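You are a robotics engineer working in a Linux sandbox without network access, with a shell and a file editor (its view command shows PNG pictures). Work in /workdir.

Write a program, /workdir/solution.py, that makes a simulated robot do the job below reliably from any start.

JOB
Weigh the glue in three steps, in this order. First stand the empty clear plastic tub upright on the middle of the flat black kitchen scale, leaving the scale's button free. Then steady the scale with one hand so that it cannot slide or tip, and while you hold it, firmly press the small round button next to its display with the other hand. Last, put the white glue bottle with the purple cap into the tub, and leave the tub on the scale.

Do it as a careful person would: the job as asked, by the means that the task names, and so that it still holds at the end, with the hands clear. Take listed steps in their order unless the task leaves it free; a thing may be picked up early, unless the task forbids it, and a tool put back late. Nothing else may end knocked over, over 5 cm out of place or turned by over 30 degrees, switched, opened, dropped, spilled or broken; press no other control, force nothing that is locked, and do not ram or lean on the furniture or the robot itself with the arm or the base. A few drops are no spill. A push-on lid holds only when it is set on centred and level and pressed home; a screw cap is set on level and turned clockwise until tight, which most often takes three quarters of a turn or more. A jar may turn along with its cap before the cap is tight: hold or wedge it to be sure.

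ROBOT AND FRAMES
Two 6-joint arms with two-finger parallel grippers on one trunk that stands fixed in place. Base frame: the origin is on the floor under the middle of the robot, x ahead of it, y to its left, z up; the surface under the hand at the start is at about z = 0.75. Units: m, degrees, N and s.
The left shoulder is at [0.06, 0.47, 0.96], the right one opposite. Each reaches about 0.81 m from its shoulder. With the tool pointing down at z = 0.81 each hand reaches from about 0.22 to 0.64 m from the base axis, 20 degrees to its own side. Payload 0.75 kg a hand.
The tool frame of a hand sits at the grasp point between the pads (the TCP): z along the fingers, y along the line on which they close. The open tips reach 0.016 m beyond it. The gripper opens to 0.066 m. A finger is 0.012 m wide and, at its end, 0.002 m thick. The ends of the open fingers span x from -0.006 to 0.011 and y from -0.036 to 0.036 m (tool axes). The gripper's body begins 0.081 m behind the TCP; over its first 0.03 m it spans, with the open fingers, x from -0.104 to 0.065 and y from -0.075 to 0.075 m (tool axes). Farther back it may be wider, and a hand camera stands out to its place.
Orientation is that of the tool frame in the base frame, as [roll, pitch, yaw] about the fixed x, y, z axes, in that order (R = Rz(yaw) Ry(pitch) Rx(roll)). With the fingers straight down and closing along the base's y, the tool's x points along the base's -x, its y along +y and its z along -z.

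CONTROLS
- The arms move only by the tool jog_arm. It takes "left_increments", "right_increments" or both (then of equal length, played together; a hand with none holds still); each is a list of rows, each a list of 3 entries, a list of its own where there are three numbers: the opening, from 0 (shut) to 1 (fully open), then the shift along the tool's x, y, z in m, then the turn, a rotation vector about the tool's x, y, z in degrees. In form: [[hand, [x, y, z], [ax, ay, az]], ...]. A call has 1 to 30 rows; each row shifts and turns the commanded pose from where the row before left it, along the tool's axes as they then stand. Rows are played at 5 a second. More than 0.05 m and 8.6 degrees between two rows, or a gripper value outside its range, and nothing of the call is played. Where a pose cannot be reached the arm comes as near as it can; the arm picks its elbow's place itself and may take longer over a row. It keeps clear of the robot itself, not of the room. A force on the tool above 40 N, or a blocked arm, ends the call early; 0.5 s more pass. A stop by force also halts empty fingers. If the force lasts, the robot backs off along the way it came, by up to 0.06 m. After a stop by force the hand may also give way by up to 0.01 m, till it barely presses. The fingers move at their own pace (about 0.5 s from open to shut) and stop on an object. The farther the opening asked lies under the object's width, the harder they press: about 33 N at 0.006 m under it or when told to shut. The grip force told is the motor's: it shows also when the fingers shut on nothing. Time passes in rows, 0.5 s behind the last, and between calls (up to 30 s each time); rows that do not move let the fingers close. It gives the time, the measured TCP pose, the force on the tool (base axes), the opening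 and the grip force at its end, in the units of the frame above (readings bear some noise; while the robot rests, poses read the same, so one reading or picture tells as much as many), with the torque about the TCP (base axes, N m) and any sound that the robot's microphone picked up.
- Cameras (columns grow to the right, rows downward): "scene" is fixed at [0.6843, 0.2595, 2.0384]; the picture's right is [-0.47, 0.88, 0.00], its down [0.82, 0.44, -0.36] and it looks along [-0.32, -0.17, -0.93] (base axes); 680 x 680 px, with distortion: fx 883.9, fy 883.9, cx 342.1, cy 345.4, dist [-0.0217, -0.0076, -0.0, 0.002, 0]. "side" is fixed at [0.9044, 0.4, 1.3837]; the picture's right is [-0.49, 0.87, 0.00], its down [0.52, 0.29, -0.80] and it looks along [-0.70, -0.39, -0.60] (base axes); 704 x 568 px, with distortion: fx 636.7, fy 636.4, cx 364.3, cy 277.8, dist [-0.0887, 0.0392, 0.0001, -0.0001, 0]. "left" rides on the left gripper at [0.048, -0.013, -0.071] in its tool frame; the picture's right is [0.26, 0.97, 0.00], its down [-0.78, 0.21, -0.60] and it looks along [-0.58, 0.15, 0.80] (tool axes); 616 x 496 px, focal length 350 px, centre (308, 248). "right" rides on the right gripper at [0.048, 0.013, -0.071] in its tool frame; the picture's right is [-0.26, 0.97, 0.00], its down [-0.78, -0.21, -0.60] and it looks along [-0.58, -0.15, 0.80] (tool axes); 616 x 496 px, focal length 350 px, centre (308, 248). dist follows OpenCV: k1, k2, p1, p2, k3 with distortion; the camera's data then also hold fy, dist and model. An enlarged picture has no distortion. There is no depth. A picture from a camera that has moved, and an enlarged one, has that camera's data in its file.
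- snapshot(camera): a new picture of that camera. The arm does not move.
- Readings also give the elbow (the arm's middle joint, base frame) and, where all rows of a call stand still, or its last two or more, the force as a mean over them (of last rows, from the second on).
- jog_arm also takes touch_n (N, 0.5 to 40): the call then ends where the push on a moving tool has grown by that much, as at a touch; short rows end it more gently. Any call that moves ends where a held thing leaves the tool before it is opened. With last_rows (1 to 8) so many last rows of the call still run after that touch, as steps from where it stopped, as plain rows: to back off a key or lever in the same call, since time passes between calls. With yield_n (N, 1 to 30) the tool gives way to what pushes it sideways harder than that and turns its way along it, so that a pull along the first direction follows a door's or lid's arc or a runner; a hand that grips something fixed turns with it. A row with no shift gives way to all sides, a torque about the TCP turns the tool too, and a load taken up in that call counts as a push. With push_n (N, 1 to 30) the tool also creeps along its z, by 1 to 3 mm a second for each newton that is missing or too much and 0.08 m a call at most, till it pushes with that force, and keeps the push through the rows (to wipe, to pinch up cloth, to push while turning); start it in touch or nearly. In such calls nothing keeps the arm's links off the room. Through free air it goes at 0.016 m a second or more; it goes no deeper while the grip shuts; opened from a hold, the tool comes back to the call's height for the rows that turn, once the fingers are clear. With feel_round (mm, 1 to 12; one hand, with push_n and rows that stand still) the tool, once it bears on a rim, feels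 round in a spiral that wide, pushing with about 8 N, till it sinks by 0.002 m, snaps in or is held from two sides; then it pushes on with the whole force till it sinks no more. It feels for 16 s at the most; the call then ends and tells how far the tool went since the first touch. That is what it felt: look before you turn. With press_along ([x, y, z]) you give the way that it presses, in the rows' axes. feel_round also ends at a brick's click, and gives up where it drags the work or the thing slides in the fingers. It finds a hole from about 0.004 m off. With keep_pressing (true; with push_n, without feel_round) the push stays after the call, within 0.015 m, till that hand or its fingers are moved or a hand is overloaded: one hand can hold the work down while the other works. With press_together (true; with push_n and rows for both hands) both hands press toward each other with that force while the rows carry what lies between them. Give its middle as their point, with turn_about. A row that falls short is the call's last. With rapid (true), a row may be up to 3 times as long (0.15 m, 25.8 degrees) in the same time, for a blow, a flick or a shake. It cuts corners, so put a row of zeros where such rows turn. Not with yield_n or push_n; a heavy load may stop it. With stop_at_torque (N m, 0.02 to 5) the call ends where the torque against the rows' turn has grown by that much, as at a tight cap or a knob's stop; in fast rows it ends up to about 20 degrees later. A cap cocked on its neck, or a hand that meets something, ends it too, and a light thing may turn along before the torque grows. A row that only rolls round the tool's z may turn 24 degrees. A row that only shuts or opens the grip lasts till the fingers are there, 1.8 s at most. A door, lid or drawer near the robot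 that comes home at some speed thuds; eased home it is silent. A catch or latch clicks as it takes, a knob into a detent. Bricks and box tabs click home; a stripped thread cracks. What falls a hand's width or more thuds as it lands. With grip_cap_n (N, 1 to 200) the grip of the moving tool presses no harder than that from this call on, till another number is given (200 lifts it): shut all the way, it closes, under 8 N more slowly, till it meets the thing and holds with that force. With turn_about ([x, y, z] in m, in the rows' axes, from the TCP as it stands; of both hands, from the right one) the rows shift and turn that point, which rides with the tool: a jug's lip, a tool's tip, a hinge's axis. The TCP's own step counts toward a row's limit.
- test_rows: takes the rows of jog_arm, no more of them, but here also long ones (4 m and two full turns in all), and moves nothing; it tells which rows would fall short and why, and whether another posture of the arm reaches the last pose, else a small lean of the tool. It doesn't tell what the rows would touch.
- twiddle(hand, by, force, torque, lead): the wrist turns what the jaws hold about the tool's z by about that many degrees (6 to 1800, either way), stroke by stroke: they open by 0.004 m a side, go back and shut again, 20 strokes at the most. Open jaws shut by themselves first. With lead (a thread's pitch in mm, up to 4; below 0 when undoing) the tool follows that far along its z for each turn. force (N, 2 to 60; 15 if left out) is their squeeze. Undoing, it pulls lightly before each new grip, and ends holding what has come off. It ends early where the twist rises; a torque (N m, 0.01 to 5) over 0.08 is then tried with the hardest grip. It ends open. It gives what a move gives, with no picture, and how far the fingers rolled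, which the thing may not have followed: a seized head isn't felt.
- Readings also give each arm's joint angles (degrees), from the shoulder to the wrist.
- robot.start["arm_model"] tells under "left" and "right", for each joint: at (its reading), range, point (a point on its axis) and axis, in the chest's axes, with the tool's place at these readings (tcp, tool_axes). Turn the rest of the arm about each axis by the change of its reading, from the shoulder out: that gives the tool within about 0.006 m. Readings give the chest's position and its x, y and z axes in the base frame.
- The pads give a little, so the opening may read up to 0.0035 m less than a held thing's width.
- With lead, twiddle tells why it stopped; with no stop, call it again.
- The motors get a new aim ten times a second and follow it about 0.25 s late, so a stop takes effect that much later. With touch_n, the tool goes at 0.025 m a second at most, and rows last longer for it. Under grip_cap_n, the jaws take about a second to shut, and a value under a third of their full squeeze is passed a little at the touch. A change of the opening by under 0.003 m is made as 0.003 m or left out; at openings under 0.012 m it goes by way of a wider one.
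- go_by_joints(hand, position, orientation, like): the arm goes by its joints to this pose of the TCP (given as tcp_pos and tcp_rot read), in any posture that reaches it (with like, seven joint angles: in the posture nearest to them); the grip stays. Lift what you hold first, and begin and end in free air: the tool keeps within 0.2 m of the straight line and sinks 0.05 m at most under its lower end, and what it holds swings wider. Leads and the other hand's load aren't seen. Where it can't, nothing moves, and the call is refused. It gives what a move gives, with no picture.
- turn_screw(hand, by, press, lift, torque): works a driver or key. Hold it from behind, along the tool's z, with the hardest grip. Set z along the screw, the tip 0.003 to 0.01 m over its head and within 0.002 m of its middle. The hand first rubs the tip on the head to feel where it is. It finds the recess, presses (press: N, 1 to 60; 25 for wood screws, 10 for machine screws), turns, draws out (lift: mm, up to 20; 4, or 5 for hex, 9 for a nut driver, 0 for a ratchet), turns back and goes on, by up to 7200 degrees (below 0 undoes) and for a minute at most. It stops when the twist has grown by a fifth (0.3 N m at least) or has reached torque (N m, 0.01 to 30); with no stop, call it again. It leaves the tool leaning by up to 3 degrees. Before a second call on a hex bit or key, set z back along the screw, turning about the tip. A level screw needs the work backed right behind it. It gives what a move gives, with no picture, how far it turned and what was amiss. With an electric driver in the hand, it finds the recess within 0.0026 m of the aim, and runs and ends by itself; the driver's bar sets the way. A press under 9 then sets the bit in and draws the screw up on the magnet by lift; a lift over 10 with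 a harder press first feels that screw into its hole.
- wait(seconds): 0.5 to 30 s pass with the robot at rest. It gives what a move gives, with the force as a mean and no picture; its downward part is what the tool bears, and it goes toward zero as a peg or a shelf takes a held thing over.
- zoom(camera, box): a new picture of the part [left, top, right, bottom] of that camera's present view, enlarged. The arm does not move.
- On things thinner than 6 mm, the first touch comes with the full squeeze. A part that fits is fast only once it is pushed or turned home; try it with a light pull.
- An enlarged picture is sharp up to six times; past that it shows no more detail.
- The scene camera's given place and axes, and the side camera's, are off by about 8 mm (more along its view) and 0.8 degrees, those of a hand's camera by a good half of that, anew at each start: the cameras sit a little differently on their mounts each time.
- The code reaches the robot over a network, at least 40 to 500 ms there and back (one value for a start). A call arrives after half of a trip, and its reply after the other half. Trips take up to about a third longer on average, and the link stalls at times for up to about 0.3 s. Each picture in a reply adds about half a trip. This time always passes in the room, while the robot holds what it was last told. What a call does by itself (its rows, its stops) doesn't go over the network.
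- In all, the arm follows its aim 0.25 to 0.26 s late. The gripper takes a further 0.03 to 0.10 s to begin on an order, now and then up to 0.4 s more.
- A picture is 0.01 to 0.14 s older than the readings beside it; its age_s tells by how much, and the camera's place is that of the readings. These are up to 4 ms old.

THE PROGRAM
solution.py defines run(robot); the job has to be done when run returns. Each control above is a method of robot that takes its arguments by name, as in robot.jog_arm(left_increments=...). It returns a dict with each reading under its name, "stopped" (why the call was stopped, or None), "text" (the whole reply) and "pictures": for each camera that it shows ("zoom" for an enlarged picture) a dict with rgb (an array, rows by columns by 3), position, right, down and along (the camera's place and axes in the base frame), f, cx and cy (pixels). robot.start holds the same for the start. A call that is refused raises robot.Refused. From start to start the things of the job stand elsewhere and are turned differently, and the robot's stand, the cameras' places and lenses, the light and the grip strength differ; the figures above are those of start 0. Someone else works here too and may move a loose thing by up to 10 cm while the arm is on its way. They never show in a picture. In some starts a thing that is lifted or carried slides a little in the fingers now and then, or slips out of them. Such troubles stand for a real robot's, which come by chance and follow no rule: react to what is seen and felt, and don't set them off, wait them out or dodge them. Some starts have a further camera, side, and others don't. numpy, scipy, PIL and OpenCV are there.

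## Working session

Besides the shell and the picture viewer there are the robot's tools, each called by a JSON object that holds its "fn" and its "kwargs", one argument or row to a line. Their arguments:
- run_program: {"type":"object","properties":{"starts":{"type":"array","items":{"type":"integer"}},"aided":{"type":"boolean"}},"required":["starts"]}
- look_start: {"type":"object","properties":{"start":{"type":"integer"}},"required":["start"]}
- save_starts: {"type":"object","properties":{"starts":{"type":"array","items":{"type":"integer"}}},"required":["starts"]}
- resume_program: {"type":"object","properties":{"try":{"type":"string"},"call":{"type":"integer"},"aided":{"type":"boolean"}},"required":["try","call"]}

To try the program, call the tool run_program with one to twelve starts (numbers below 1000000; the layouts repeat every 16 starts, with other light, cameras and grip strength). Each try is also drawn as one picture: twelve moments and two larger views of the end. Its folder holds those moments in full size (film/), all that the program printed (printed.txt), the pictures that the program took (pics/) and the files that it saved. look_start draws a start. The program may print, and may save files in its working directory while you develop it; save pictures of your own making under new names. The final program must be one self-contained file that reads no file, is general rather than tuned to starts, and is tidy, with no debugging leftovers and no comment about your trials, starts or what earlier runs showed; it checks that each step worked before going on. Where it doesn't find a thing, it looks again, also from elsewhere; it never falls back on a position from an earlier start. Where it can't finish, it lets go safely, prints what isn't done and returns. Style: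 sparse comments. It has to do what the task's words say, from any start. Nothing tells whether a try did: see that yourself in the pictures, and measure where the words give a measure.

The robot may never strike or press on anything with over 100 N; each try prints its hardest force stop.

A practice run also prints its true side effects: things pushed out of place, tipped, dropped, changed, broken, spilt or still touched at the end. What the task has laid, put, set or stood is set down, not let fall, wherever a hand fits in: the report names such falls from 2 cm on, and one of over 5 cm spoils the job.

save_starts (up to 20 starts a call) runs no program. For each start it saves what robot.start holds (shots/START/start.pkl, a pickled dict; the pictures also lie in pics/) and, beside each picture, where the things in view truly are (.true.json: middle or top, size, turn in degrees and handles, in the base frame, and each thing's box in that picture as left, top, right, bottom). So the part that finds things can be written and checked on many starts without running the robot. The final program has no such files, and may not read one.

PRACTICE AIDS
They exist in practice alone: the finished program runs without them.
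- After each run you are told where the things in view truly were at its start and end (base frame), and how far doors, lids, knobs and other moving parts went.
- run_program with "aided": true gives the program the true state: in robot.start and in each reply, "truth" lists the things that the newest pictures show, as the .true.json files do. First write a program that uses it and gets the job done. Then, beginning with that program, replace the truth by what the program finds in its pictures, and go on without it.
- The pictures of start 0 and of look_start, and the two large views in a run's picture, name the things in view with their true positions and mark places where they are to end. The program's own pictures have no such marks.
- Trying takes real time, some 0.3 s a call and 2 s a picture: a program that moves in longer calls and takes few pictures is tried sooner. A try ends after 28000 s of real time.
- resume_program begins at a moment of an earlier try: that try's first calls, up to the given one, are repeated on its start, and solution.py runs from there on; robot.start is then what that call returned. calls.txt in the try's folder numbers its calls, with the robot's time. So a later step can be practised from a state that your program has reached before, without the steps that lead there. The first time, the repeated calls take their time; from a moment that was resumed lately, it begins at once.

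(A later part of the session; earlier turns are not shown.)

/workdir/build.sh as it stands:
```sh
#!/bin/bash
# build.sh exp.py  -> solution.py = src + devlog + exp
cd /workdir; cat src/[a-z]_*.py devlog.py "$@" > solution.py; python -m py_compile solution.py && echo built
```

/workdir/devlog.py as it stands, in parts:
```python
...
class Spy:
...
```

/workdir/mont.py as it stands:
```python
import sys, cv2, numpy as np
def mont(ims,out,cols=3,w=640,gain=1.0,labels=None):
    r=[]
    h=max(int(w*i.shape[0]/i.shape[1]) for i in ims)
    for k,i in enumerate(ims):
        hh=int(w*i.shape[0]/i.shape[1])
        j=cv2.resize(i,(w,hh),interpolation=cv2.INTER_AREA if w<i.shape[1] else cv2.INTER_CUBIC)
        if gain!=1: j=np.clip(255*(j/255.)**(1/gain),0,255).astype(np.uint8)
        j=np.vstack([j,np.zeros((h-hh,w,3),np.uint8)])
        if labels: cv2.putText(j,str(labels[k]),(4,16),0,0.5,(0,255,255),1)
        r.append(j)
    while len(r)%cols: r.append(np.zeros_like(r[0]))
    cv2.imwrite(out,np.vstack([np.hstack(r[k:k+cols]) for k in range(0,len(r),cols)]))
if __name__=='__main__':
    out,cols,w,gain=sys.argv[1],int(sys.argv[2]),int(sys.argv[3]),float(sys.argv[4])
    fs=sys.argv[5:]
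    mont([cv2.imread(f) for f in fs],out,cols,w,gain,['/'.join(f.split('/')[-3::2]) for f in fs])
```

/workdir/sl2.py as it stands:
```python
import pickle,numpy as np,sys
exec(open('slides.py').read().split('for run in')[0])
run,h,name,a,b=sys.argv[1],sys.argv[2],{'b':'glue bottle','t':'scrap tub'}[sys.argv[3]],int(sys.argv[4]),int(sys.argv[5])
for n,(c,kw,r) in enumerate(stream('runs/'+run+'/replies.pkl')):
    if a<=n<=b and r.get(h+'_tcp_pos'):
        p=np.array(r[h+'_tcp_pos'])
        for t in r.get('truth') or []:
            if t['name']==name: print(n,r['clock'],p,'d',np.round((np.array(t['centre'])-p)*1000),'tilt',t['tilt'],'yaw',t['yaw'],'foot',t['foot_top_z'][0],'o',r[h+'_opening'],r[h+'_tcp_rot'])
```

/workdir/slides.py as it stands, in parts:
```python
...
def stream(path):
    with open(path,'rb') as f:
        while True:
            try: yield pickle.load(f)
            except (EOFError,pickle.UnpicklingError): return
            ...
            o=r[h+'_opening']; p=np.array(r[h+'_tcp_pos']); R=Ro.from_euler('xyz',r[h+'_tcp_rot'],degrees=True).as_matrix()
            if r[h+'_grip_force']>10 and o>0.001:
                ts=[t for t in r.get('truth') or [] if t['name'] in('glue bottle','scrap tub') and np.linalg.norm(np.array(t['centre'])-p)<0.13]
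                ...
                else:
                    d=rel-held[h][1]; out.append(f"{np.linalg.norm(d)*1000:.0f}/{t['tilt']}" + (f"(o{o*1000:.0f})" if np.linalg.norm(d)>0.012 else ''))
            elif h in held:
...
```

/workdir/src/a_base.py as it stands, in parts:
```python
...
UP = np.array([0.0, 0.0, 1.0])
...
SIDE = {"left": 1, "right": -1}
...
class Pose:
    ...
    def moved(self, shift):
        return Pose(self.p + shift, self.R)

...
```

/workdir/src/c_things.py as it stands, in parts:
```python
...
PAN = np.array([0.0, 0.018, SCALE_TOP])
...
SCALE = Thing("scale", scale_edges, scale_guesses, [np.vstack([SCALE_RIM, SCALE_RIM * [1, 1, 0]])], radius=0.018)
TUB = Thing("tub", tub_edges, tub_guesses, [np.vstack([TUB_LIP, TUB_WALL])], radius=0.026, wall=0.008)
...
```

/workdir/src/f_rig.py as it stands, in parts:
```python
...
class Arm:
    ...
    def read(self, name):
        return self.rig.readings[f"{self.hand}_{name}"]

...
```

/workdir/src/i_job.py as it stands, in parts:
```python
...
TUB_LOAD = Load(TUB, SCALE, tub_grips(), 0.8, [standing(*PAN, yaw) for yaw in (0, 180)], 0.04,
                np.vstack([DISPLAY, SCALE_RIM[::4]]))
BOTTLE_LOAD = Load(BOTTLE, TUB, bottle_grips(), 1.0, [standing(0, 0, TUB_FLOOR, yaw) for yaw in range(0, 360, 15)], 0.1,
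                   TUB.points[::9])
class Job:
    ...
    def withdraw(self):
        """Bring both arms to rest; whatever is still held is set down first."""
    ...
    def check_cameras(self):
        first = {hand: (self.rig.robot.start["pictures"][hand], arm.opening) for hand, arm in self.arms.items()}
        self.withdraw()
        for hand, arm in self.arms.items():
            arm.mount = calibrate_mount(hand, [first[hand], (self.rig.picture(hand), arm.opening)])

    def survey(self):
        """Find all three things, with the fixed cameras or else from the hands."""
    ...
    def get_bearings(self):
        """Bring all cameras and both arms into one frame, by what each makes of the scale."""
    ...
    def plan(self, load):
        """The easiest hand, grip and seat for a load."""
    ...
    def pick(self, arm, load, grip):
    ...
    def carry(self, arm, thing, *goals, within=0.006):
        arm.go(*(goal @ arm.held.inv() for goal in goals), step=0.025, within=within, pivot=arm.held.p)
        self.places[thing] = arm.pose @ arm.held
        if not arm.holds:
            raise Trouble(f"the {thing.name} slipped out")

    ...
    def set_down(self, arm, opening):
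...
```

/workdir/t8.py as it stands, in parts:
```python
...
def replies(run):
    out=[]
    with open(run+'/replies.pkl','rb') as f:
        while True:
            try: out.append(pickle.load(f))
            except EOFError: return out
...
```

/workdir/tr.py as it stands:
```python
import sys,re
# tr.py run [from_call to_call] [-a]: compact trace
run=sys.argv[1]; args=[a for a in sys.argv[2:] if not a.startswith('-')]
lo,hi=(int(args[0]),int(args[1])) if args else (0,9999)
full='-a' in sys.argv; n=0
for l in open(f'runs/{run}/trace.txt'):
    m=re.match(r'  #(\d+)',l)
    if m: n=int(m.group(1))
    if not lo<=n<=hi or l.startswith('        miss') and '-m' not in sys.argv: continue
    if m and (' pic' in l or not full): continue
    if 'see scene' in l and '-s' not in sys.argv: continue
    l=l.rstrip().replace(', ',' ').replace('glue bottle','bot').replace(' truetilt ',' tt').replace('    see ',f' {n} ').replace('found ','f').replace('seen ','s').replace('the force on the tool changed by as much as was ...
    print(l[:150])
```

```bash
cd /workdir && python slides.py 014; python tr.py 014_start5 26 60; echo; python tr.py 014_start5 85 150 -a; echo;  python tr.py 014_start10 88 150
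```

```text
014_start10 
   #37 l tub o3.2 F33: 
   #41 l tub o3.2 F33: 1/1 0/1 2/1 
   #99 r tle o43.2 F33: 2/0 4/4 5/3 5/1 5/1 5/2 5/2 5/1
014_start5 
   #38 l tub o3.2 F33: 5/2 34/35(o3) 34/35(o3) 35/37(o3) 35/37(o3) 36/38(o3) 34/38(o3) 35/38(o3) 57/69(o3) 57/70(o3) 11/1 11/1 10/0 10/0 
   #121 r tle o40.6 F33: 1/0 5/2 5/1 5/1 5/1 6/1 6/1 6/1
tub on scale [-.2023 -.0882 -.0] -105.6717
plan .6084 left [.0 .06 .056] [-16.4 9.9 7.0] [-90.7 10.0 7.0]
 30 left tub [.317 .198 .784] yaw 164 lean .6 f0.96 s0.58 err [4 -2 -1] yaw 0 tt0
 34 left tub [.316 .198 .785] yaw 164 lean .8 f0.91 s0.47 err [3 -2 0] yaw -0 tt0
 36 left tub [.309 .199 .787] yaw 164 lean 1.0 f0.70 s0.42 err [-4 -1 2] yaw -0 tt0
 39 left tub [.294 .199 .796] yaw 174 lean 35.9 f0.98 s0.25 err [-18 1 11] yaw 10 tt1
 41 left tub [.295 .198 .884] yaw 173 lean 34.3 f0.97 s0.27 err [-16 -1 11] yaw 8 tt2
slid [.0048 -.0063 -.0044]
 43 right scale [.403 -.003 .759] yaw -90 lean .1 f0.92 s0.74 err [3 -3 0] yaw -0 tt0
 43 right tub [.423 -.026 .847] yaw 82 lean 35.2 f0.75 s0.61 err [1 -5 1] yaw 0 tt35
over seat [-.0017 -.0426 .0504] 35.1642
 44 left tub [.426 -.01 .839] yaw 90 lean 4.9 f0.95 s0.25 err [3 11 -7] yaw 8 tt35
 46 left tub [.425 -.01 .842] yaw 90 lean 5.8 f0.96 s0.25 err [3 10 -7] yaw 7 tt35
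 48 right scale [.404 -.003 .759] yaw -90 lean .2 f0.92 s0.73 err [4 -3 0] yaw 0 tt0
 48 right tub [.42 -.02 .851] yaw 79 lean 37.6 f0.76 s0.51 err [2 -6 0] yaw -0 tt37
over seat [-.0044 -.0378 .0568] 37.5749
 49 left tub [.421 -.003 .842] yaw 90 lean .3 f0.95 s0.25 err [3 11 -9] yaw 11 tt37
 51 right scale [.403 -.003 .759] yaw -90 lean .1 f0.92 s0.73 err [3 -3 0] yaw -0 tt0
 51 right tub [.422 -.017 .852] yaw 80 lean 37.4 f0.72 s0.52 err [2 -5 1] yaw 1 tt37
over seat [-.0013 -.0349 .0561] 37.435
 52 left tub [.424 -.001 .843] yaw 90 lean .4 f0.95 s0.25 err [4 11 -8] yaw 11 tt37
 54 right scale [.403 -.004 .76] yaw -90 lean .1 f0.92 s0.73 err [3 -4 1] yaw -0 tt0
 54 right tub [.419 -.019 .853] yaw 79 lean 37.9 f0.73 s0.53 err [2 -5 1] yaw 0 tt38
over seat [-.0047 -.0368 .0566] 37.8596
 55 left tub [.418 .012 .838] yaw 95 lean 22.8 f1.00 s0.21 err [1 26 -13] yaw 16 tt38
 57 left tub [.416 .019 .875] yaw 98 lean 31.9 f0.88 s0.17 err [1 31 -13] yaw 19 tt38
 59 left tub [.416 .018 .888] yaw 98 lean 31.4 f0.87 s0.17 err [0 31 -14] yaw 19 tt38

  #85  l3 t 106.8 [.3062 .067 .7918] F[-7.8 9.6 6.1] o0.0
 86 left scale [.403 .001 .758] yaw -90 lean .7 f0.91 s0.66 err [3 1 -1] yaw 0 tt0
  #87  l2 t 108.0 [.3069 .0649 .7833] F[3.5 -3.5 4.6] o0.0
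  #88  l1 t 108.8 [.3059 .0658 .782] F[6.2 -6.1 -2.5] o0.0
  #89  l2 t 109.8 [.3038 .0674 .7747] F[3.2 -2.3 5.3] o0.0
  #90  l12 push_n=12 t 112.9 [.3027 .0679 .7731] F[2.5 -1.4 19.0] o0.0
bear left [-.0012 .0022 .0011]
  #91  r2 t 114.3 [.3016 -.6029 1.0748] F[-3.8 1.9 -2.1] o0.0
  #92  r19 t 119.0 [.3178 -.0753 .8326] F[3.1 1.9 5.7] o0.0
  #93  r1 t 119.9 [.3172 -.0728 .8324] F[3.7 3.3 -6.1] o0.0
  #94  r1 t 120.7 [.3201 -.0678 .845] F[-.9 -.2 -9.1] o0.0
 95 right scale [.405 -.003 .759] yaw -90 lean .6 f0.93 s0.54 err [5 -3 0] yaw 0 tt0
  #96  r3 t 122.1 [.322 -.0619 .8104] F[-5.1 -9.3 4.8] o0.0
 97 right scale [.404 -.003 .759] yaw -90 lean .7 f0.92 s0.52 err [4 -3 0] yaw 0 tt0
  #98  r2 t 123.5 [.3203 -.0619 .7953] F[-2.5 -4.2 4.5] o0.0
  #99  r1 t 124.3 [.3212 -.0612 .7965] F[-3.4 -3.7 -5.6] o0.0
  #100  r2 t 125.3 [.3214 -.0601 .7903] F[1.2 .7 5.2] o0.0
  #101  r12 push_n=14 t 128.3 [.321 -.0618 .7835] F[1.7 .3 20.7] o0.0
      | heard: click
bear right [.0004 -.0009 -.0026]
holder [-1.0 .7 16.7]
  #102  r5 t 129.9 [.322 -.0697 .8423] F[-.5 -.4 -7.8] o0.0
  #103  l5 t 131.6 [.311 .0961 .8264] F[9.6 -10.4 -7.8] o0.0
  #104  r3 t 132.8 [.3224 -.0784 .8918] F[-.9 .7 -8.6] o0.0
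  #105  r17 t 137.1 [.2973 -.5994 1.0761] F[-8.5 5.6 -8.4] o0.0
  #106  r2 t 138.5 [.2977 -.5999 1.0767] F[-8.1 5.2 -7.0] o0.0661
  #107  l3 t 139.7 [.3138 .1264 .8674] F[9.8 -10.7 -5.4] o0.0
  #108  l13 t 143.2 [.2947 .6131 1.0756] F[-10.3 -4.8 -9.5] o0.0
  #109  l2 t 144.6 [.2942 .6153 1.0766] F[-6.6 -4.3 -6.7] o0.0661
tub on scale [-.0027 .0243 .018] -178.8077
bottle in tub [-.203 .0984 -.018] .005
plan 1.7036 right [.0 .0 .078] [95.0 40.0 .0] [1.1 40.0 .0]
  #114  l18 t 151.4 [.4378 .2478 1.082] F[-17.0 6.2 -10.4] o0.0661
  #115  r17 t 155.7 [.3403 -.2697 .9027] F[-9.6 -1.8 .9] o0.0661
 116 right bot [.333 -.202 .836] yaw 96 lean .3 f0.86 s0.83 err [2 -2 -1] yaw 1 tt0
  #117  r3 t 157.3 [.3349 -.2255 .8642] F[-8.8 -5.4 4.7] o0.0661
 118 right bot [.332 -.202 .837] yaw 94 lean .2 f0.84 s0.74 err [1 -2 0] yaw -1 tt0
  #119  r4 t 159.1 [.3348 -.1969 .8299] F[-8.1 -5.5 4.8] o0.0661
 120 right bot [.332 -.202 .837] yaw 94 lean .2 f0.64 s0.35 err [1 -2 0] yaw -1 tt0
  #121  r2 t 160.9 [.3355 -.1957 .8297] F[-6.5 -4.0 5.8] o0.0406
 122 right bot [.336 -.203 .837] yaw 91 lean .6 f0.75 s0.25 err [2 -4 -1] yaw -3 tt0
  #123  r5 t 163.4 [.3351 -.1969 .9509] F[.7 .2 -11.5] o0.0406
 124 right bot [.337 -.203 .958] yaw 88 lean .3 f0.88 s0.18 err [3 -3 -2] yaw -6 tt0
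slid [.0018 .0029 .0]
  #125  r14 t 167.7 [.4291 .0021 .9369] F[-9.4 -19.0 -4.0] o0.0406
  #126  r1 t 168.5 [.431 .0017 .9379] F[-.2 1.4 -8.6] o0.0406
  #127  r1 t 169.3 [.4331 .0018 .9429] F[11.8 24.7 -4.0] o0.0406
 128 left tub [.428 .002 .8] yaw 92 lean .7 f0.98 s0.82 err [3 -1 -3] yaw 1 tt0
 128 left bot [.428 .004 .954] yaw -9 lean .8 f0.83 s0.62 err [1 -2 -1] yaw -15 tt1
over seat [.002 .0054 .0971] .7911
  #129  r4 t 171.2 [.4332 -.0019 .8712] F[.6 3.0 3.2] o0.0406
  #130  r1 t 172.1 [.4322 -.0028 .8643] F[-.2 -.1 3.6] o0.0406
 131 left tub [.428 .002 .8] yaw 91 lean .4 f0.96 s0.73 err [3 -1 -3] yaw 0 tt0
 131 left bot [.427 .003 .876] yaw 17 lean 2.6 f0.92 s0.42 err [2 2 1] yaw 0 tt1
over seat [.001 -.002 .0198] 2.6305
  #132  r8 push_n=3 t 174.6 [.4323 -.0013 .8481] F[-.3 .1 8.8] o0.0406
  #133  r8 push_n=3 t 176.8 [.4319 -.0016 .8479] F[1.2 -1.0 5.6] o0.0406
  #134  r2 t 178.0 [.4303 -.0042 .8428] F[1.3 -.4 3.0] o0.0655
  #135  r3 t 179.2 [.3914 -.0148 .8833] F[8.0 15.3 -6.9] o0.0655
set down height .0034
  #136  l17 t 183.5 [.2952 .6133 1.0761] F[-9.5 -4.7 -9.0] o0.0661
  #137  r3 t 184.7 [.3588 -.0243 .9207] F[8.1 14.9 -4.8] o0.0655
  #138  r16 t 188.9 [.3005 -.6016 1.0763] F[-7.7 5.0 -7.7] o0.0655
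tub on scale [-.0026 .0242 .018] -178.7882
bottle in tub [-.0026 -.002 .003] .0014

tub on scale [.0042 .0188 .018] -1.0713
bottle in tub [.2311 -.1677 -.018] .01
plan 10.3631 right [.0 .0 .078] [114.4 40.0 -.0] [-5.3 40.0 -.0]
 94 right bot [.254 -.253 .838] yaw 101 lean .4 f0.86 s0.75 err [-1 -2 1] yaw 1 tt0
 96 right bot [.254 -.251 .836] yaw 99 lean 1.0 f0.89 s0.68 err [-1 0 -1] yaw -1 tt0
 98 right bot [.253 -.251 .834] yaw 103 lean 1.0 f0.73 s0.46 err [-2 0 -3] yaw 3 tt0
 100 right bot [.25 -.246 .838] yaw 111 lean 5.7 f0.66 s0.38 err [-4 6 0] yaw 10 tt0
 102 right bot [.248 -.248 .959] yaw 111 lean 1.7 f0.73 s0.30 err [-3 5 4] yaw 9 tt0
slid [-.005 -.001 -.0083]
 105 left tub [.45 -.041 .799] yaw -96 lean .3 f0.92 s0.82 err [3 -2 -4] yaw 0 tt0
 105 left bot [.444 -.04 .945] yaw -14 lean 3.2 f0.86 s0.71 err [1 0 -3] yaw -1 tt3
over seat [-.0096 -.0001 .091] 3.2275
 108 left tub [.449 -.042 .799] yaw -96 lean .6 f0.88 s0.68 err [2 -3 -4] yaw 0 tt0
 108 left bot [.449 -.05 .866] yaw -5 lean 1.9 f0.80 s0.63 err [1 -9 -9] yaw 0 tt1
over seat [.0007 -.0139 .0132] 1.9452
 110 left tub [.449 -.041 .799] yaw -96 lean .6 f0.87 s0.68 err [2 -2 -4] yaw 0 tt0
 110 left bot [.448 -.04 .868] yaw -5 lean .7 f0.78 s0.64 err [1 -10 -9] yaw 1 tt2
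over seat [-.001 -.002 .0151] .6984
set down height -.0023
tub on scale [.0044 .0186 .018] -1.0945
bottle in tub [-.0119 -.002 .003] .0031
```

```bash
cd /workdir && R=runs/014_start5; python mont.py /tmp/m.png 4 400 1 $R/fit_036_left_tub.jpg $R/fit_039_left_tub.jpg $R/fit_041_left_tub.jpg $R/fit_043_right_tub.jpg $R/fit_044_left_tub.jpg $R/fit_055_left_tub.jpg $R/fit_120_right_tle.jpg $R/fit_124_right_tle.jpg $R/fit_128_left_tle.jpg runs/014_start10/fit_108_left_tle.jpg runs/014_start10/fit_102_right_tle.jpg runs/014_start10/fit_036*; python tr.py 014_start5 58 75 -a;  python sl2.py 014_start5 left t 38 72; python tr.py 014_start10 26 50 -a
```

```text
  #58  l1 t 69.8 [.3356 .0032 .8972] F[.6 -1.0 -9.2] o0.0029
 59 left tub [.416 .018 .888] yaw 98 lean 31.4 f0.87 s0.17 err [0 31 -14] yaw 19 tt38
  #60  l8 t 72.3 [.3287 -.0015 .8614] F[-9.9 9.0 5.2] o0.0029
 61 right scale [.403 -.004 .76] yaw -90 lean .2 f0.92 s0.73 err [3 -4 1] yaw -0 tt0
 61 right tub [.42 -.033 .877] yaw 78 lean 68.7 f0.82 s0.35 err [-1 -9 4] yaw -1 tt69
over seat [-.0086 -.0603 .0949] 68.7035
 62 left tub [.423 -.013 .845] yaw 88 lean 11.3 f0.55 s0.21 err [2 11 -28] yaw 9 tt69
  #63  l1 t 74.3 [.3308 -.0022 .8848] F[11.4 -9.7 -10.8] o0.0029
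 64 left tub [.431 -.03 .89] yaw 86 lean 50.9 f0.83 s0.11 err [9 -5 -9] yaw 8 tt70
  #65  l11 t 77.7 [.3594 .0092 .8626] F[-10.6 18.4 -.9] o0.0029
 66 right scale [.404 -.002 .758] yaw -90 lean .2 f0.92 s0.73 err [4 -2 -1] yaw 0 tt0
 66 right tub [.421 .007 .847] yaw 91 lean 1.4 f0.86 s0.58 err [2 -4 0] yaw -0 tt1
over seat [-.0004 .0102 .0448] 1.3981
  #67  l2 t 79.0 [.3611 .0036 .8356] F[-11.0 17.8 .2] o0.0029
 68 right scale [.404 -.002 .758] yaw -90 lean .4 f0.93 s0.72 err [4 -2 -1] yaw 0 tt0
 68 right tub [.424 .0 .819] yaw 90 lean .3 f0.86 s0.62 err [3 -4 0] yaw 0 tt1
over seat [.0007 .0029 .0179] .2943
  #69  l8 push_n=3 t 81.6 [.3642 -.0004 .8182] F[1.1 -2.8 9.0] o0.0029
  #70  l8 push_n=3 t 83.8 [.3637 .0007 .818] F[-4.3 8.1 7.8] o0.0029
  #71  l2 t 85.2 [.3622 .0031 .811] F[.0 .1 2.8] o0.0534
  #72  l3 t 86.4 [.3555 .0141 .8629] F[11.6 -17.5 -3.8] o0.0534
set down height .0008
  #73  r13 t 89.8 [.3007 -.6003 1.0734] F[-8.1 5.5 -6.5] o0.0661
  #74  l3 t 91.1 [.35 .0237 .912] F[-.9 3.2 -9.9] o0.0534
  #75  l16 t 95.4 [.2925 .6138 1.0733] F[-9.9 -6.2 -8.8] o0.0534
38 54.1 [0.2963 0.1346 0.8093] d [ 16.  63. -24.] tilt 1 yaw 165.0 foot 0.75 o 0.0032 [166.3, 13.1, 153.3]
40 55.8 [0.298  0.1383 0.8993] d [ 13.  61. -27.] tilt 2 yaw 165.0 foot 0.835 o 0.0029 [165.7, 13.9, 154.9]
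42 59.8 [ 0.3432 -0.0039  0.8476] d [ 79. -16.  -2.] tilt 35 yaw 82.0 foot 0.762 o 0.0029 [167.1, 40.1, 69.0]
45 61.8 [ 0.3437 -0.0028  0.851 ] d [ 78. -17.  -2.] tilt 35 yaw 83.0 foot 0.763 o 0.0029 [168.3, 40.1, 70.2]
47 62.8 [0.3365 0.0017 0.8485] d [ 81. -16.   2.] tilt 37 yaw 79.0 foot 0.763 o 0.0029 [161.3, 42.3, 63.6]
50 64.7 [0.338  0.0034 0.8488] d [ 82. -15.   2.] tilt 37 yaw 79.0 foot 0.763 o 0.0029 [161.4, 42.5, 64.2]
53 66.5 [0.3353 0.002  0.8491] d [ 83. -15.   3.] tilt 38 yaw 79.0 foot 0.763 o 0.0029 [161.2, 43.0, 63.9]
56 68.7 [0.3348 0.0043 0.8846] d [ 80. -16.   3.] tilt 38 yaw 79.0 foot 0.8 o 0.0029 [161.1, 42.4, 64.3]
58 69.8 [0.3356 0.0032 0.8972] d [ 80. -16.   5.] tilt 38 yaw 79.0 foot 0.812 o 0.0029 [160.2, 42.4, 63.8]
60 72.3 [ 0.3287 -0.0015  0.8614] d [ 92. -22.  12.] tilt 69 yaw 79.0 foot 0.771 o 0.0029 [157.0, 75.5, 53.3]
63 74.3 [ 0.3308 -0.0022  0.8848] d [ 91. -23.  13.] tilt 70 yaw 78.0 foot 0.797 o 0.0029 [154.7, 75.8, 50.9]
65 77.7 [0.3594 0.0092 0.8626] d [ 60.   2. -16.] tilt 1 yaw 91.0 foot 0.81 o 0.0029 [165.3, 4.1, 82.0]
67 79.0 [0.3611 0.0036 0.8356] d [ 60.   1. -17.] tilt 1 yaw 90.0 foot 0.783 o 0.0029 [166.9, 4.5, 81.8]
69 81.6 [ 3.642e-01 -4.000e-04  8.182e-01] d [ 61.   2. -15.] tilt 0 yaw 91.0 foot 0.768 o 0.0029 [166.2, 5.0, 81.7]
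70 83.8 [3.637e-01 7.000e-04 8.180e-01] d [ 61.   2. -15.] tilt 0 yaw 91.0 foot 0.768 o 0.0029 [166.6, 4.8, 81.7]
71 85.2 [0.3622 0.0031 0.811 ] d [63. -0. -8.] tilt 0 yaw 91.0 foot 0.768 o 0.0534 [167.2, 4.0, 81.5]
72 86.4 [0.3555 0.0141 0.8629] d [ 70. -11. -60.] tilt 0 yaw 91.0 foot 0.768 o 0.0534 [167.3, 3.3, 82.2]
tub on scale [-.3582 -.0962 .0] -102.7518
plan 1.7709 left [-.09 .0 .056] [-107.0 19.9 -7.1] [-4.2 19.9 -7.1]
  #27  r12 t 43.3 [.3069 -.1647 1.0016] F[-7.9 -10.8 -4.1] o0.066
  #28  l2 t 44.5 [.301 .6024 1.0738] F[-3.7 -3.6 -2.9] o0.053
  #29  l18 t 49.0 [.4719 .3312 .8922] F[-17.1 3.2 -.6] o0.053
 30 left tub [.366 .332 .78] yaw 162 lean .6 f0.96 s0.32 err [0 2 -5] yaw 0 tt0
  #31  l3 t 50.5 [.4612 .3147 .8428] F[3.0 .7 6.0] o0.053
 32 left tub [.365 .331 .779] yaw 162 lean .8 f0.97 s0.18 err [-1 1 -6] yaw 0 tt0
  #33  l4 t 52.1 [.4501 .3027 .7991] F[3.9 .1 5.6] o0.053
 34 left tub [.364 .332 .779] yaw 162 lean .7 f0.81 s0.16 err [-2 2 -6] yaw -0 tt0
  #35  l1 t 53.2 [.4485 .3023 .7969] F[16.0 -3.4 -4.7] o0.053
  #36  l1 t 54.0 [.4504 .3027 .8022] F[.7 -1.7 -8.8] o0.053
  #37  l2 t 55.4 [.4509 .303 .8034] F[.7 -1.0 -1.9] o0.0032
 38 left tub [.371 .337 .717] yaw 162 lean 1.4 f0.08 s0.26 err [5 7 -68] yaw -0 tt0
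  #39  l3 t 56.9 [.4505 .3034 .8645] F[-1.8 .2 -10.6] o0.0102
 40 left tub [.36 .302 .862] yaw 167 lean 67.7 f0.23 s0.15 err [-5 -28 18] yaw 4 tt1
slid [.0 .0 .0]
  #41  l24 t 62.8 [.4543 .0475 .8681] F[-12.0 17.8 -1.0] o0.0032
 42 right scale [.428 -.038 .763] yaw -96 lean 1.0 f0.90 s0.72 err [1 -4 4] yaw -1 tt0
 42 right tub [.454 -.03 .84] yaw -95 lean 5.6 f0.90 s0.78 err [1 3 2] yaw -1 tt4
over seat [.0089 .008 .0314] 5.5765
  #43  l2 t 64.0 [.4514 .0441 .8479] F[2.3 -4.2 4.6] o0.0032
 44 right scale [.428 -.038 .763] yaw -96 lean 1.1 f0.90 s0.70 err [1 -4 4] yaw -1 tt0
 44 right tub [.448 -.035 .827] yaw -96 lean .7 f0.79 s0.79 err [1 4 3] yaw -1 tt1
over seat [.0018 -.0 .0176] .6881
  #45  l8 push_n=3 t 66.5 [.4525 .0424 .8274] F[1.6 -2.6 9.0] o0.0032
  #46  l8 push_n=3 t 68.8 [.4519 .0438 .8269] F[.7 -1.5 7.2] o0.0032
  #47  l2 t 70.7 [.4516 .0436 .8272] F[2.2 -4.0 .4] o0.052
      | left hand out of reach approached as far as the arm can: row 1 (row 1: the arm can't take that pose from this posture; short by .0 m and 3.0 d
  #48  l3 t 72.0 [.4303 .0617 .8734] F[13.7 -14.6 -4.9] o0.052
set down height -.0034
  #49  r12 t 75.2 [.3013 -.5993 1.0706] F[-10.0 5.9 -9.2] o0.066
  #50  l3 t 76.4 [.414 .074 .9244] F[12.3 -14.8 -2.4] o0.052[ WARN:0@0.021] global loadsave.cpp:275 findDecoder imread_('runs/014_start10/fit_036*'): can't open/read file: check file path/integrity
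Traceback (most recent call last):
  File "/workdir/mont.py", line 17, in <module>
    mont([cv2.imread(f) for f in fs],out,cols,w,gain,['/'.join(f.split('/')[-3::2]) for f in fs])
    ~~~~^^^^^^^^^^^^^^^^^^^^^^^^^^^^^^^^^^^^^^^^^^^^^^^^^^^^^^^^^^^^^^^^^^^^^^^^^^^^^^^^^^^^^^^^^
  File "/workdir/mont.py", line 4, in mont
    h=max(int(w*i.shape[0]/i.shape[1]) for i in ims)
  File "/workdir/mont.py", line 4, in <genexpr>
    h=max(int(w*i.shape[0]/i.shape[1]) for i in ims)
                ^^^^^^^
AttributeError: 'NoneType' object has no attribute 'shape'
```

View /tmp/m.png

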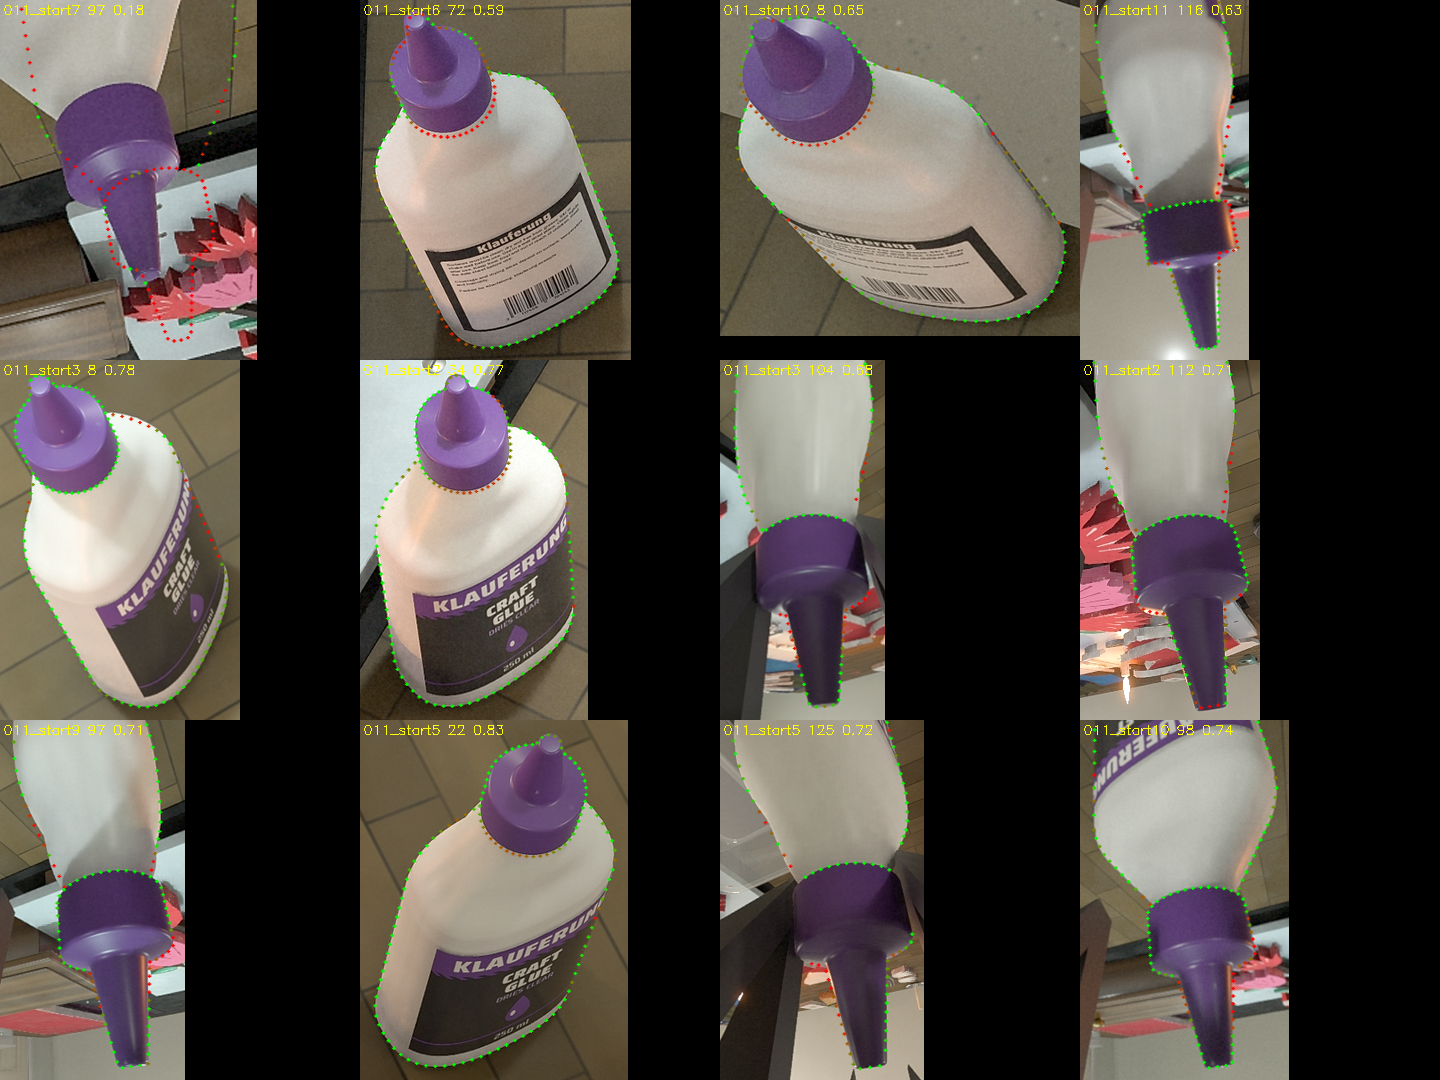

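```bash
cd /workdir && R=runs/014_start5; python mont.py /tmp/m.png 4 360 1 $R/fit_036_left_tub.jpg $R/fit_039_left_tub.jpg $R/fit_041_left_tub.jpg runs/014_start10/fit_034_left_tub.jpg $R/fit_120_right_tle.jpg $R/fit_124_right_tle.jpg $R/fit_128_left_tle.jpg runs/014_start10/fit_108_left_tle.jpg ;  python sl2.py 014_start10 left t 36 43; python - <<'E'
exec(open('slides.py').read().split('for run in')[0])
for n,(c,kw,r) in enumerate(stream('runs/014_start10/replies.pkl')):
    if n in (39,): print(r['text'][:900])
    if n in (38,40): print(n,r.keys(),[(t['centre'],t['tilt'],t['foot_top_z']) for t in r['truth'] if 'tub' in t['name']])
E
```

```text
36 54.0 [0.4504 0.3027 0.8022] d [-84.  27. -17.] tilt 0 yaw -18.0 foot 0.75 o 0.053 [-175.0, 18.8, 73.3]
37 55.4 [0.4509 0.303  0.8034] d [-85.  27. -18.] tilt 0 yaw -18.0 foot 0.75 o 0.0032 [-174.8, 18.6, 73.9]
39 56.9 [0.4505 0.3034 0.8645] d [-79.  23. -42.] tilt 15 yaw -16.0 foot 0.764 o 0.0102 [-175.5, 18.6, 73.4]
41 62.8 [0.4543 0.0475 0.8681] d [ -1. -80. -30.] tilt 4 yaw 86.0 foot 0.794 o 0.0032 [-172.3, 21.4, 176.0]
43 64.0 [0.4514 0.0441 0.8479] d [ -4. -82. -24.] tilt 1 yaw 85.0 foot 0.788 o 0.0032 [-167.4, 19.1, 176.8]
38 dict_keys(['stopped', 'text', 'taken', 'truth', 'pictures']) [([0.366, 0.33, 0.785], 0, [0.75, 0.821])]
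clock: 56.9
left_tcp_pos: [0.4505, 0.3034, 0.8645]
left_tcp_rot: [-175.5, 18.6, 73.4]
left_contact_force: [-1.8, 0.2, -10.6]
left_torque: [-0.09, -0.46, 0.13]
left_opening: 0.0102
left_grip_force: 2.8
left_joint angles: [14.6, 24.8, 0.0, 96.0, 20.1, 65.9, -102.1]
left_elbow: [0.2339, 0.425, 1.2069]
right_tcp_pos: [0.3074, -0.1604, 1.0031]
right_tcp_rot: [-179.4, 17.0, -116.3]
right_contact_force: [-3.4, -5.2, 0.1]
right_torque: [-0.01, 0.14, 0.04]
right_opening: 0.066
right_grip_force: 0.1
right_joint angles: [49.6, -2.4, 0.0, 105.6, 4.0, 60.3, -15.5]
right_elbow: [0.09, -0.4341, 1.262]
left joints allow a turn about the tool's z of: [70.0, -270.0]
chest position: [-0.0001, 0.0, 0.9598]
chest axes: [[1.0, 0.0, 0.0], [0.0, 1.0, 0.0], [0.0, 0.0, 1.0]]
40 dict_keys(['stopped', 'text', 'taken', 'truth', 'pictures']) [([0.365, 0.33, 0.844], 1, [0.807, 0.881])]
```

View /tmp/m.png

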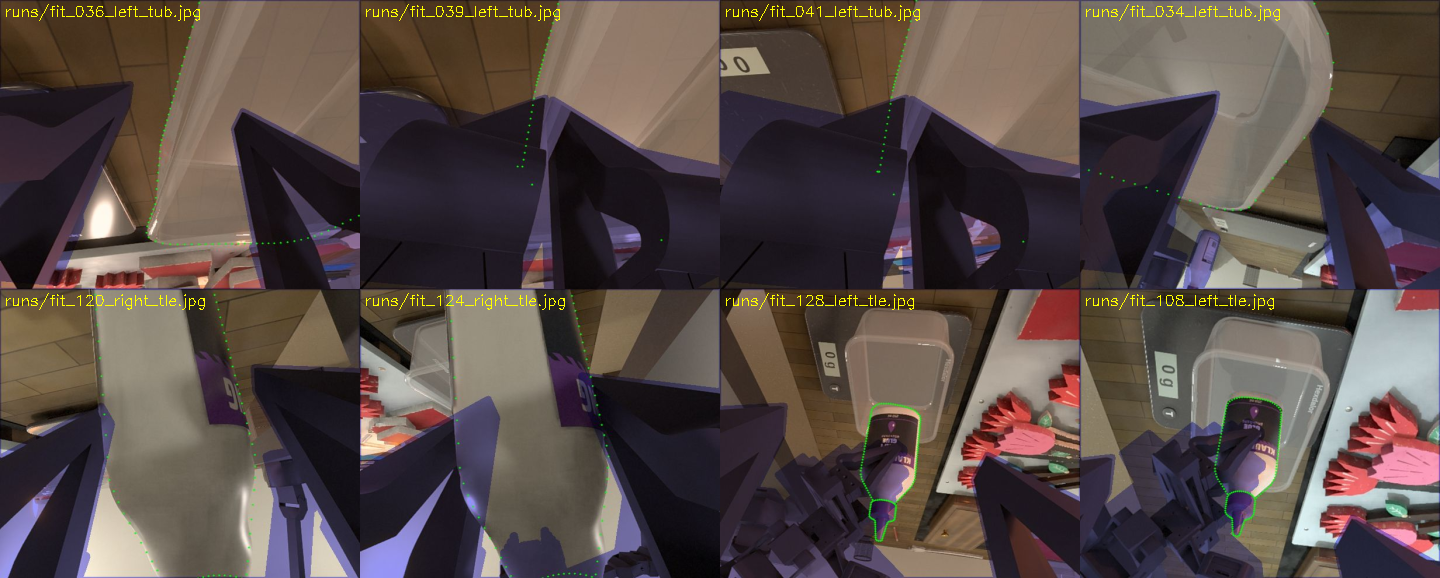

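```bash
cd /workdir && cat > exp_slide.py <<'E'


def run(robot):
    job = Job(Spy(robot)); job.check_cameras(); job.survey(); job.get_bearings(); job.survey()
    for k in range(7):
        load = TUB_LOAD if k in (2, 5) else BOTTLE_LOAD
        keep = job.places[TUB]
        if load is BOTTLE_LOAD: job.places[TUB] = job.places[SCALE] @ Pose(PAN)
        try:
            arm, grip, seat = job.plan(load); job.places[TUB] = keep
            job.pick(arm, load, grip); o = job.places[load.thing]
            job.carry(arm, load.thing, o.moved(0.11 * UP), within=0.03)
            for d in (0.05, -0.02, 0.05, 0):
                job.carry(arm, load.thing, o.moved([0, d * SIDE[arm.hand], 0.11]), within=0.03)
            job.carry(arm, load.thing, o.moved(0.06 * UP), within=0.03)
            job.set_down(arm, 1.0)
        except Trouble as t:
            print(k, t)
        job.withdraw()
        try: job.survey()
        except Trouble as t: print(t)
E
./build.sh exp_slide.py
```

```text
built
```

{"fn": "run_program", "kwargs": {
  "starts": [5,10,21],
  "aided": true
}}

```text
start 5: the program ran to its end; ended at 337 s after 234 calls; force stops 0; side effects: glue bottle is still touched; picture: runs/015_start5/film.png
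truly, at the start (base frame, m): scrap tub middle [0.313, 0.2, 0.785], turned 164.0 degrees; kitchen scale pan top [0.418, 0.0, 0.768], turned -90.0 degrees; kitchen scale middle [0.4, 0.0, 0.759], turned -90.0 degrees; kitchen scale tare button middle [0.314, -0.055, 0.769], slid to -0.0 (shut 0.0, open 0.002); glue bottle middle [0.331, -0.2, 0.837], turned -85.0 degrees; foam flower middle [0.759, -0.145, 0.791], turned 90.0 degrees; foam flower middle [0.756, -0.067, 0.791], turned 90.0 degrees; foam tulip middle [0.771, -0.095, 0.807], turned 90.0 degrees; foam offcut middle [0.628, 0.133, 0.789], turned 3.0 degrees; foam offcut middle [0.672, 0.129, 0.823], turned 94.0 degrees; foam flower middle [0.761, -0.223, 0.791], turned 90.0 degrees; foam offcut middle [0.681, 0.122, 0.806], turned 67.0 degrees; foam flower middle [0.785, -0.016, 0.791], turned 90.0 degrees
truly, at the end (base frame, m): scrap tub middle [0.294, 0.236, 0.785], turned 162.0 degrees; kitchen scale pan top [0.418, 0.0, 0.768], turned -90.0 degrees; kitchen scale middle [0.4, 0.0, 0.759], turned -90.0 degrees; kitchen scale tare button middle [0.314, -0.055, 0.769], slid to -0.0 (shut 0.0, open 0.002); glue bottle middle [0.201, -0.248, 0.831], turned -61.0 degrees; pot of red poster paint middle [0.3, 0.71, 0.771], turned 90.0 degrees; unpainted foam flower head middle [0.469, 0.711, 0.759], turned 104.0 degrees; flat paint brush middle [0.375, 0.79, 0.755], turned 92.0 degrees; unpainted foam flower head middle [0.469, 0.81, 0.759], turned 74.0 degrees; pencil middle [0.45, -0.84, 0.754], turned 96.0 degrees; foam stem middle [0.546, 0.791, 0.755], turned 90.0 degrees; wooden box lid middle [0.65, -0.526, 0.819], turned to -0.0 degrees (shut 0.0, open 100.0)
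truly, parts that move: kitchen scale tare button slides from 0 (shut) to 2 (open) mm: -0 at the start, -0 to -0 on the way, -0 at the end; wooden box lid turns from 0 (shut) to 100 (open) degrees: -0 at the start, -0 to -0 on the way, -0 at the end
the glue bottle is not to be seen

start 10: the program ran to its end; ended at 175 s after 137 calls; force stops 0; side effects: glue bottle is still touched; picture: runs/015_start10/film.png
truly, at the start (base frame, m): scrap tub middle [0.366, 0.33, 0.785], turned -18.0 degrees; kitchen scale pan top [0.445, -0.035, 0.768], turned -95.0 degrees; kitchen scale middle [0.427, -0.034, 0.759], turned -95.0 degrees; kitchen scale tare button middle [0.336, -0.081, 0.769], slid to -0.0 (shut 0.0, open 0.002); glue bottle middle [0.255, -0.251, 0.837], turned -80.0 degrees; foam offcut middle [0.629, 0.251, 0.819], turned 96.0 degrees; foam offcut middle [0.628, 0.133, 0.789], turned 3.0 degrees; foam offcut middle [0.654, 0.229, 0.81], turned 144.0 degrees; foam offcut middle [0.672, 0.129, 0.823], turned 94.0 degrees; foam offcut middle [0.642, 0.317, 0.786], turned 65.0 degrees; foam offcut middle [0.681, 0.122, 0.806], turned 67.0 degrees; foam bar middle [0.681, 0.328, 0.795], turned 29.0 degrees; foam scrap middle [0.689, 0.307, 0.793], turned 102.0 degrees; foam offcut middle [0.728, 0.257, 0.828], turned 121.0 degrees; foam offcut middle [0.73, 0.238, 0.806], turned 101.0 degrees; foam offcut middle [0.742, 0.248, 0.79], turned 55.0 degrees
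truly, at the end (base frame, m): scrap tub middle [0.326, 0.334, 0.785], turned -16.0 degrees; kitchen scale pan top [0.445, -0.035, 0.768], turned -95.0 degrees; kitchen scale middle [0.427, -0.034, 0.759], turned -95.0 degrees; kitchen scale tare button middle [0.336, -0.081, 0.769], slid to -0.0 (shut 0.0, open 0.002); glue bottle middle [0.201, -0.262, 0.831], turned -65.0 degrees; pot of red poster paint middle [0.3, 0.71, 0.771], turned 90.0 degrees; pencil middle [0.45, -0.84, 0.754], turned 96.0 degrees; wooden box lid middle [0.65, -0.526, 0.819], turned to -0.0 degrees (shut 0.0, open 100.0)
truly, parts that move: kitchen scale tare button slides from 0 (shut) to 2 (open) mm: -0 at the start, -0 to -0 on the way, -0 at the end; wooden box lid turns from 0 (shut) to 100 (open) degrees: -0 at the start, -0 to -0 on the way, -0 at the end
1 the glue bottle is out of reach
3 the glue bottle is out of reach
4 the glue bottle is out of reach
6 the glue bottle is out of reach

start 21: the program ran to its end; ended at 291 s after 196 calls; force stops 0; side effects: none; picture: runs/015_start21/film.png
truly, at the start (base frame, m): scrap tub middle [0.313, 0.2, 0.785], turned 164.0 degrees; kitchen scale pan top [0.418, 0.0, 0.768], turned -90.0 degrees; kitchen scale middle [0.4, 0.0, 0.759], turned -90.0 degrees; kitchen scale tare button middle [0.314, -0.055, 0.769], slid to -0.0 (shut 0.0, open 0.002); glue bottle middle [0.331, -0.2, 0.837], turned -85.0 degrees; foam offcut middle [0.629, 0.251, 0.819], turned 96.0 degrees; foam offcut middle [0.654, 0.228, 0.81], turned 144.0 degrees; foam offcut middle [0.628, 0.133, 0.789], turned 2.0 degrees; foam flower middle [0.759, -0.146, 0.791], turned 90.0 degrees; foam offcut middle [0.672, 0.128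, 0.823], turned 94.0 degrees; foam flower middle [0.756, -0.067, 0.791], turned 90.0 degrees; foam offcut middle [0.642, 0.317, 0.786], turned 65.0 degrees; foam tulip middle [0.771, -0.095, 0.807], turned 90.0 degrees; foam flower middle [0.761, -0.224, 0.791], turned 90.0 degrees; foam offcut middle [0.681, 0.122, 0.806], turned 67.0 degrees
truly, at the end (base frame, m): scrap tub middle [0.357, 0.199, 0.785], turned 165.0 degrees; kitchen scale pan top [0.418, 0.0, 0.768], turned -90.0 degrees; kitchen scale middle [0.4, 0.0, 0.759], turned -90.0 degrees; kitchen scale tare button middle [0.314, -0.055, 0.769], slid to -0.0 (shut 0.0, open 0.002); glue bottle middle [0.252, -0.232, 0.837], turned -93.0 degrees; pencil middle [0.45, -0.84, 0.754], turned 96.0 degrees; wooden box lid middle [0.65, -0.526, 0.819], turned to -0.0 degrees (shut 0.0, open 100.0)
truly, parts that move: kitchen scale tare button slides from 0 (shut) to 2 (open) mm: -0 at the start, -0 to -0 on the way, -0 at the end; wooden box lid turns from 0 (shut) to 100 (open) degrees: -0 at the start, -0 to -0 on the way, -0 at the end
2 the tub is not where it was
```

```bash
cd /workdir && sed -i "s/if r\[h+'_grip_force'\]>10 and o>0.001:/if (r[h+'_grip_force']>10 or h in held and kw.get(h+'_increments',[[0]])[0][0]==0) and o>0.001:/; s/if np.linalg.norm(d)>0.012 else/if np.linalg.norm(d)>0.014 or r[h+'_grip_force']<25 else/; s/(o{o\*1000:.0f})/(o{o*1000:.0f} F{r[h+'_grip_force']:.0f})/" slides.py; python slides.py 015
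```

```text
015_start10 
   #35 r tle o43.4 F33: 2/1 2/1 2/1 2/1 2/1 2/1 1/1 1/3 1/5 1/7 
   #69 l tub o2.8 F33: 2/1 2/2 2/1 2/2 2/1 1/1 2/1 1/1 1/3 1/4 
   #111 l tub o3.4 F33: 7/4 8/4 6/3 8/4 7/3 7/3 7/3 6/2 6/1 6/2
015_start21 
   #36 r tle o41.0 F30: 5/0 5/0 4/0 4/1 5/0 5/0 5/0 4/3 5/4 5/5 
   #62 r tle o41.0 F30: 1/1 1/1 2/1 1/0 2/1 1/0 1/0 7/2 8/3 7/4 
   #101 r tle o41.0 F30: 1/1 1/0 1/1 1/0 2/1 2/0 1/0 0/3 0/5 1/4 
   #127 r tle o41.0 F30: 65/1(o28 F29) 66/1(o28 F30) 65/2(o28 F30) 65/1(o28 F30) 66/1(o28 F29) 65/3(o28 F29) 65/2(o28 F30) 
   #151 l tub o3.1 F30: 7/2 8/3 7/2 8/3 8/2 6/2 6/2 6/2 7/1 7/1 
   #178 r tle o40.2 F30: 2/0 1/0 2/1 2/1 3/3 3/3 3/3 4/3 3/5 3/4
015_start5 
   #34 r tle o40.9 F33: 6/0 6/0 5/0 6/0 5/0 6/0 6/0 6/2 6/4 6/4 
   #59 r tle o40.9 F33: 2/0 2/0 2/1 1/0 2/0 1/0 1/1 1/3 1/5 1/6 
   #88 l tub o4.3 F33: 10/5 11/6 9/5 12/6 10/5 8/5 8/5 7/4 6/1 7/0 
   #114 r tle o40.9 F33: 7/0 6/0 9/1 9/0 8/1 9/0 9/0 9/3 9/4 9/5 
   #140 r tle o41.2 F33: 3/1 2/1 3/1 4/1 4/1 8/1 8/1 8/4 8/6 8/7 
   #169 l tub o3.5 F33: 5/2 7/2 6/2 7/2 5/2 7/0 7/1 8/2 7/5 8/5 
   #195 r tle o44.1 F32: 1/0 1/0 2/1 2/0 1/1 1/1 1/1 1/3 1/5 1/7
```

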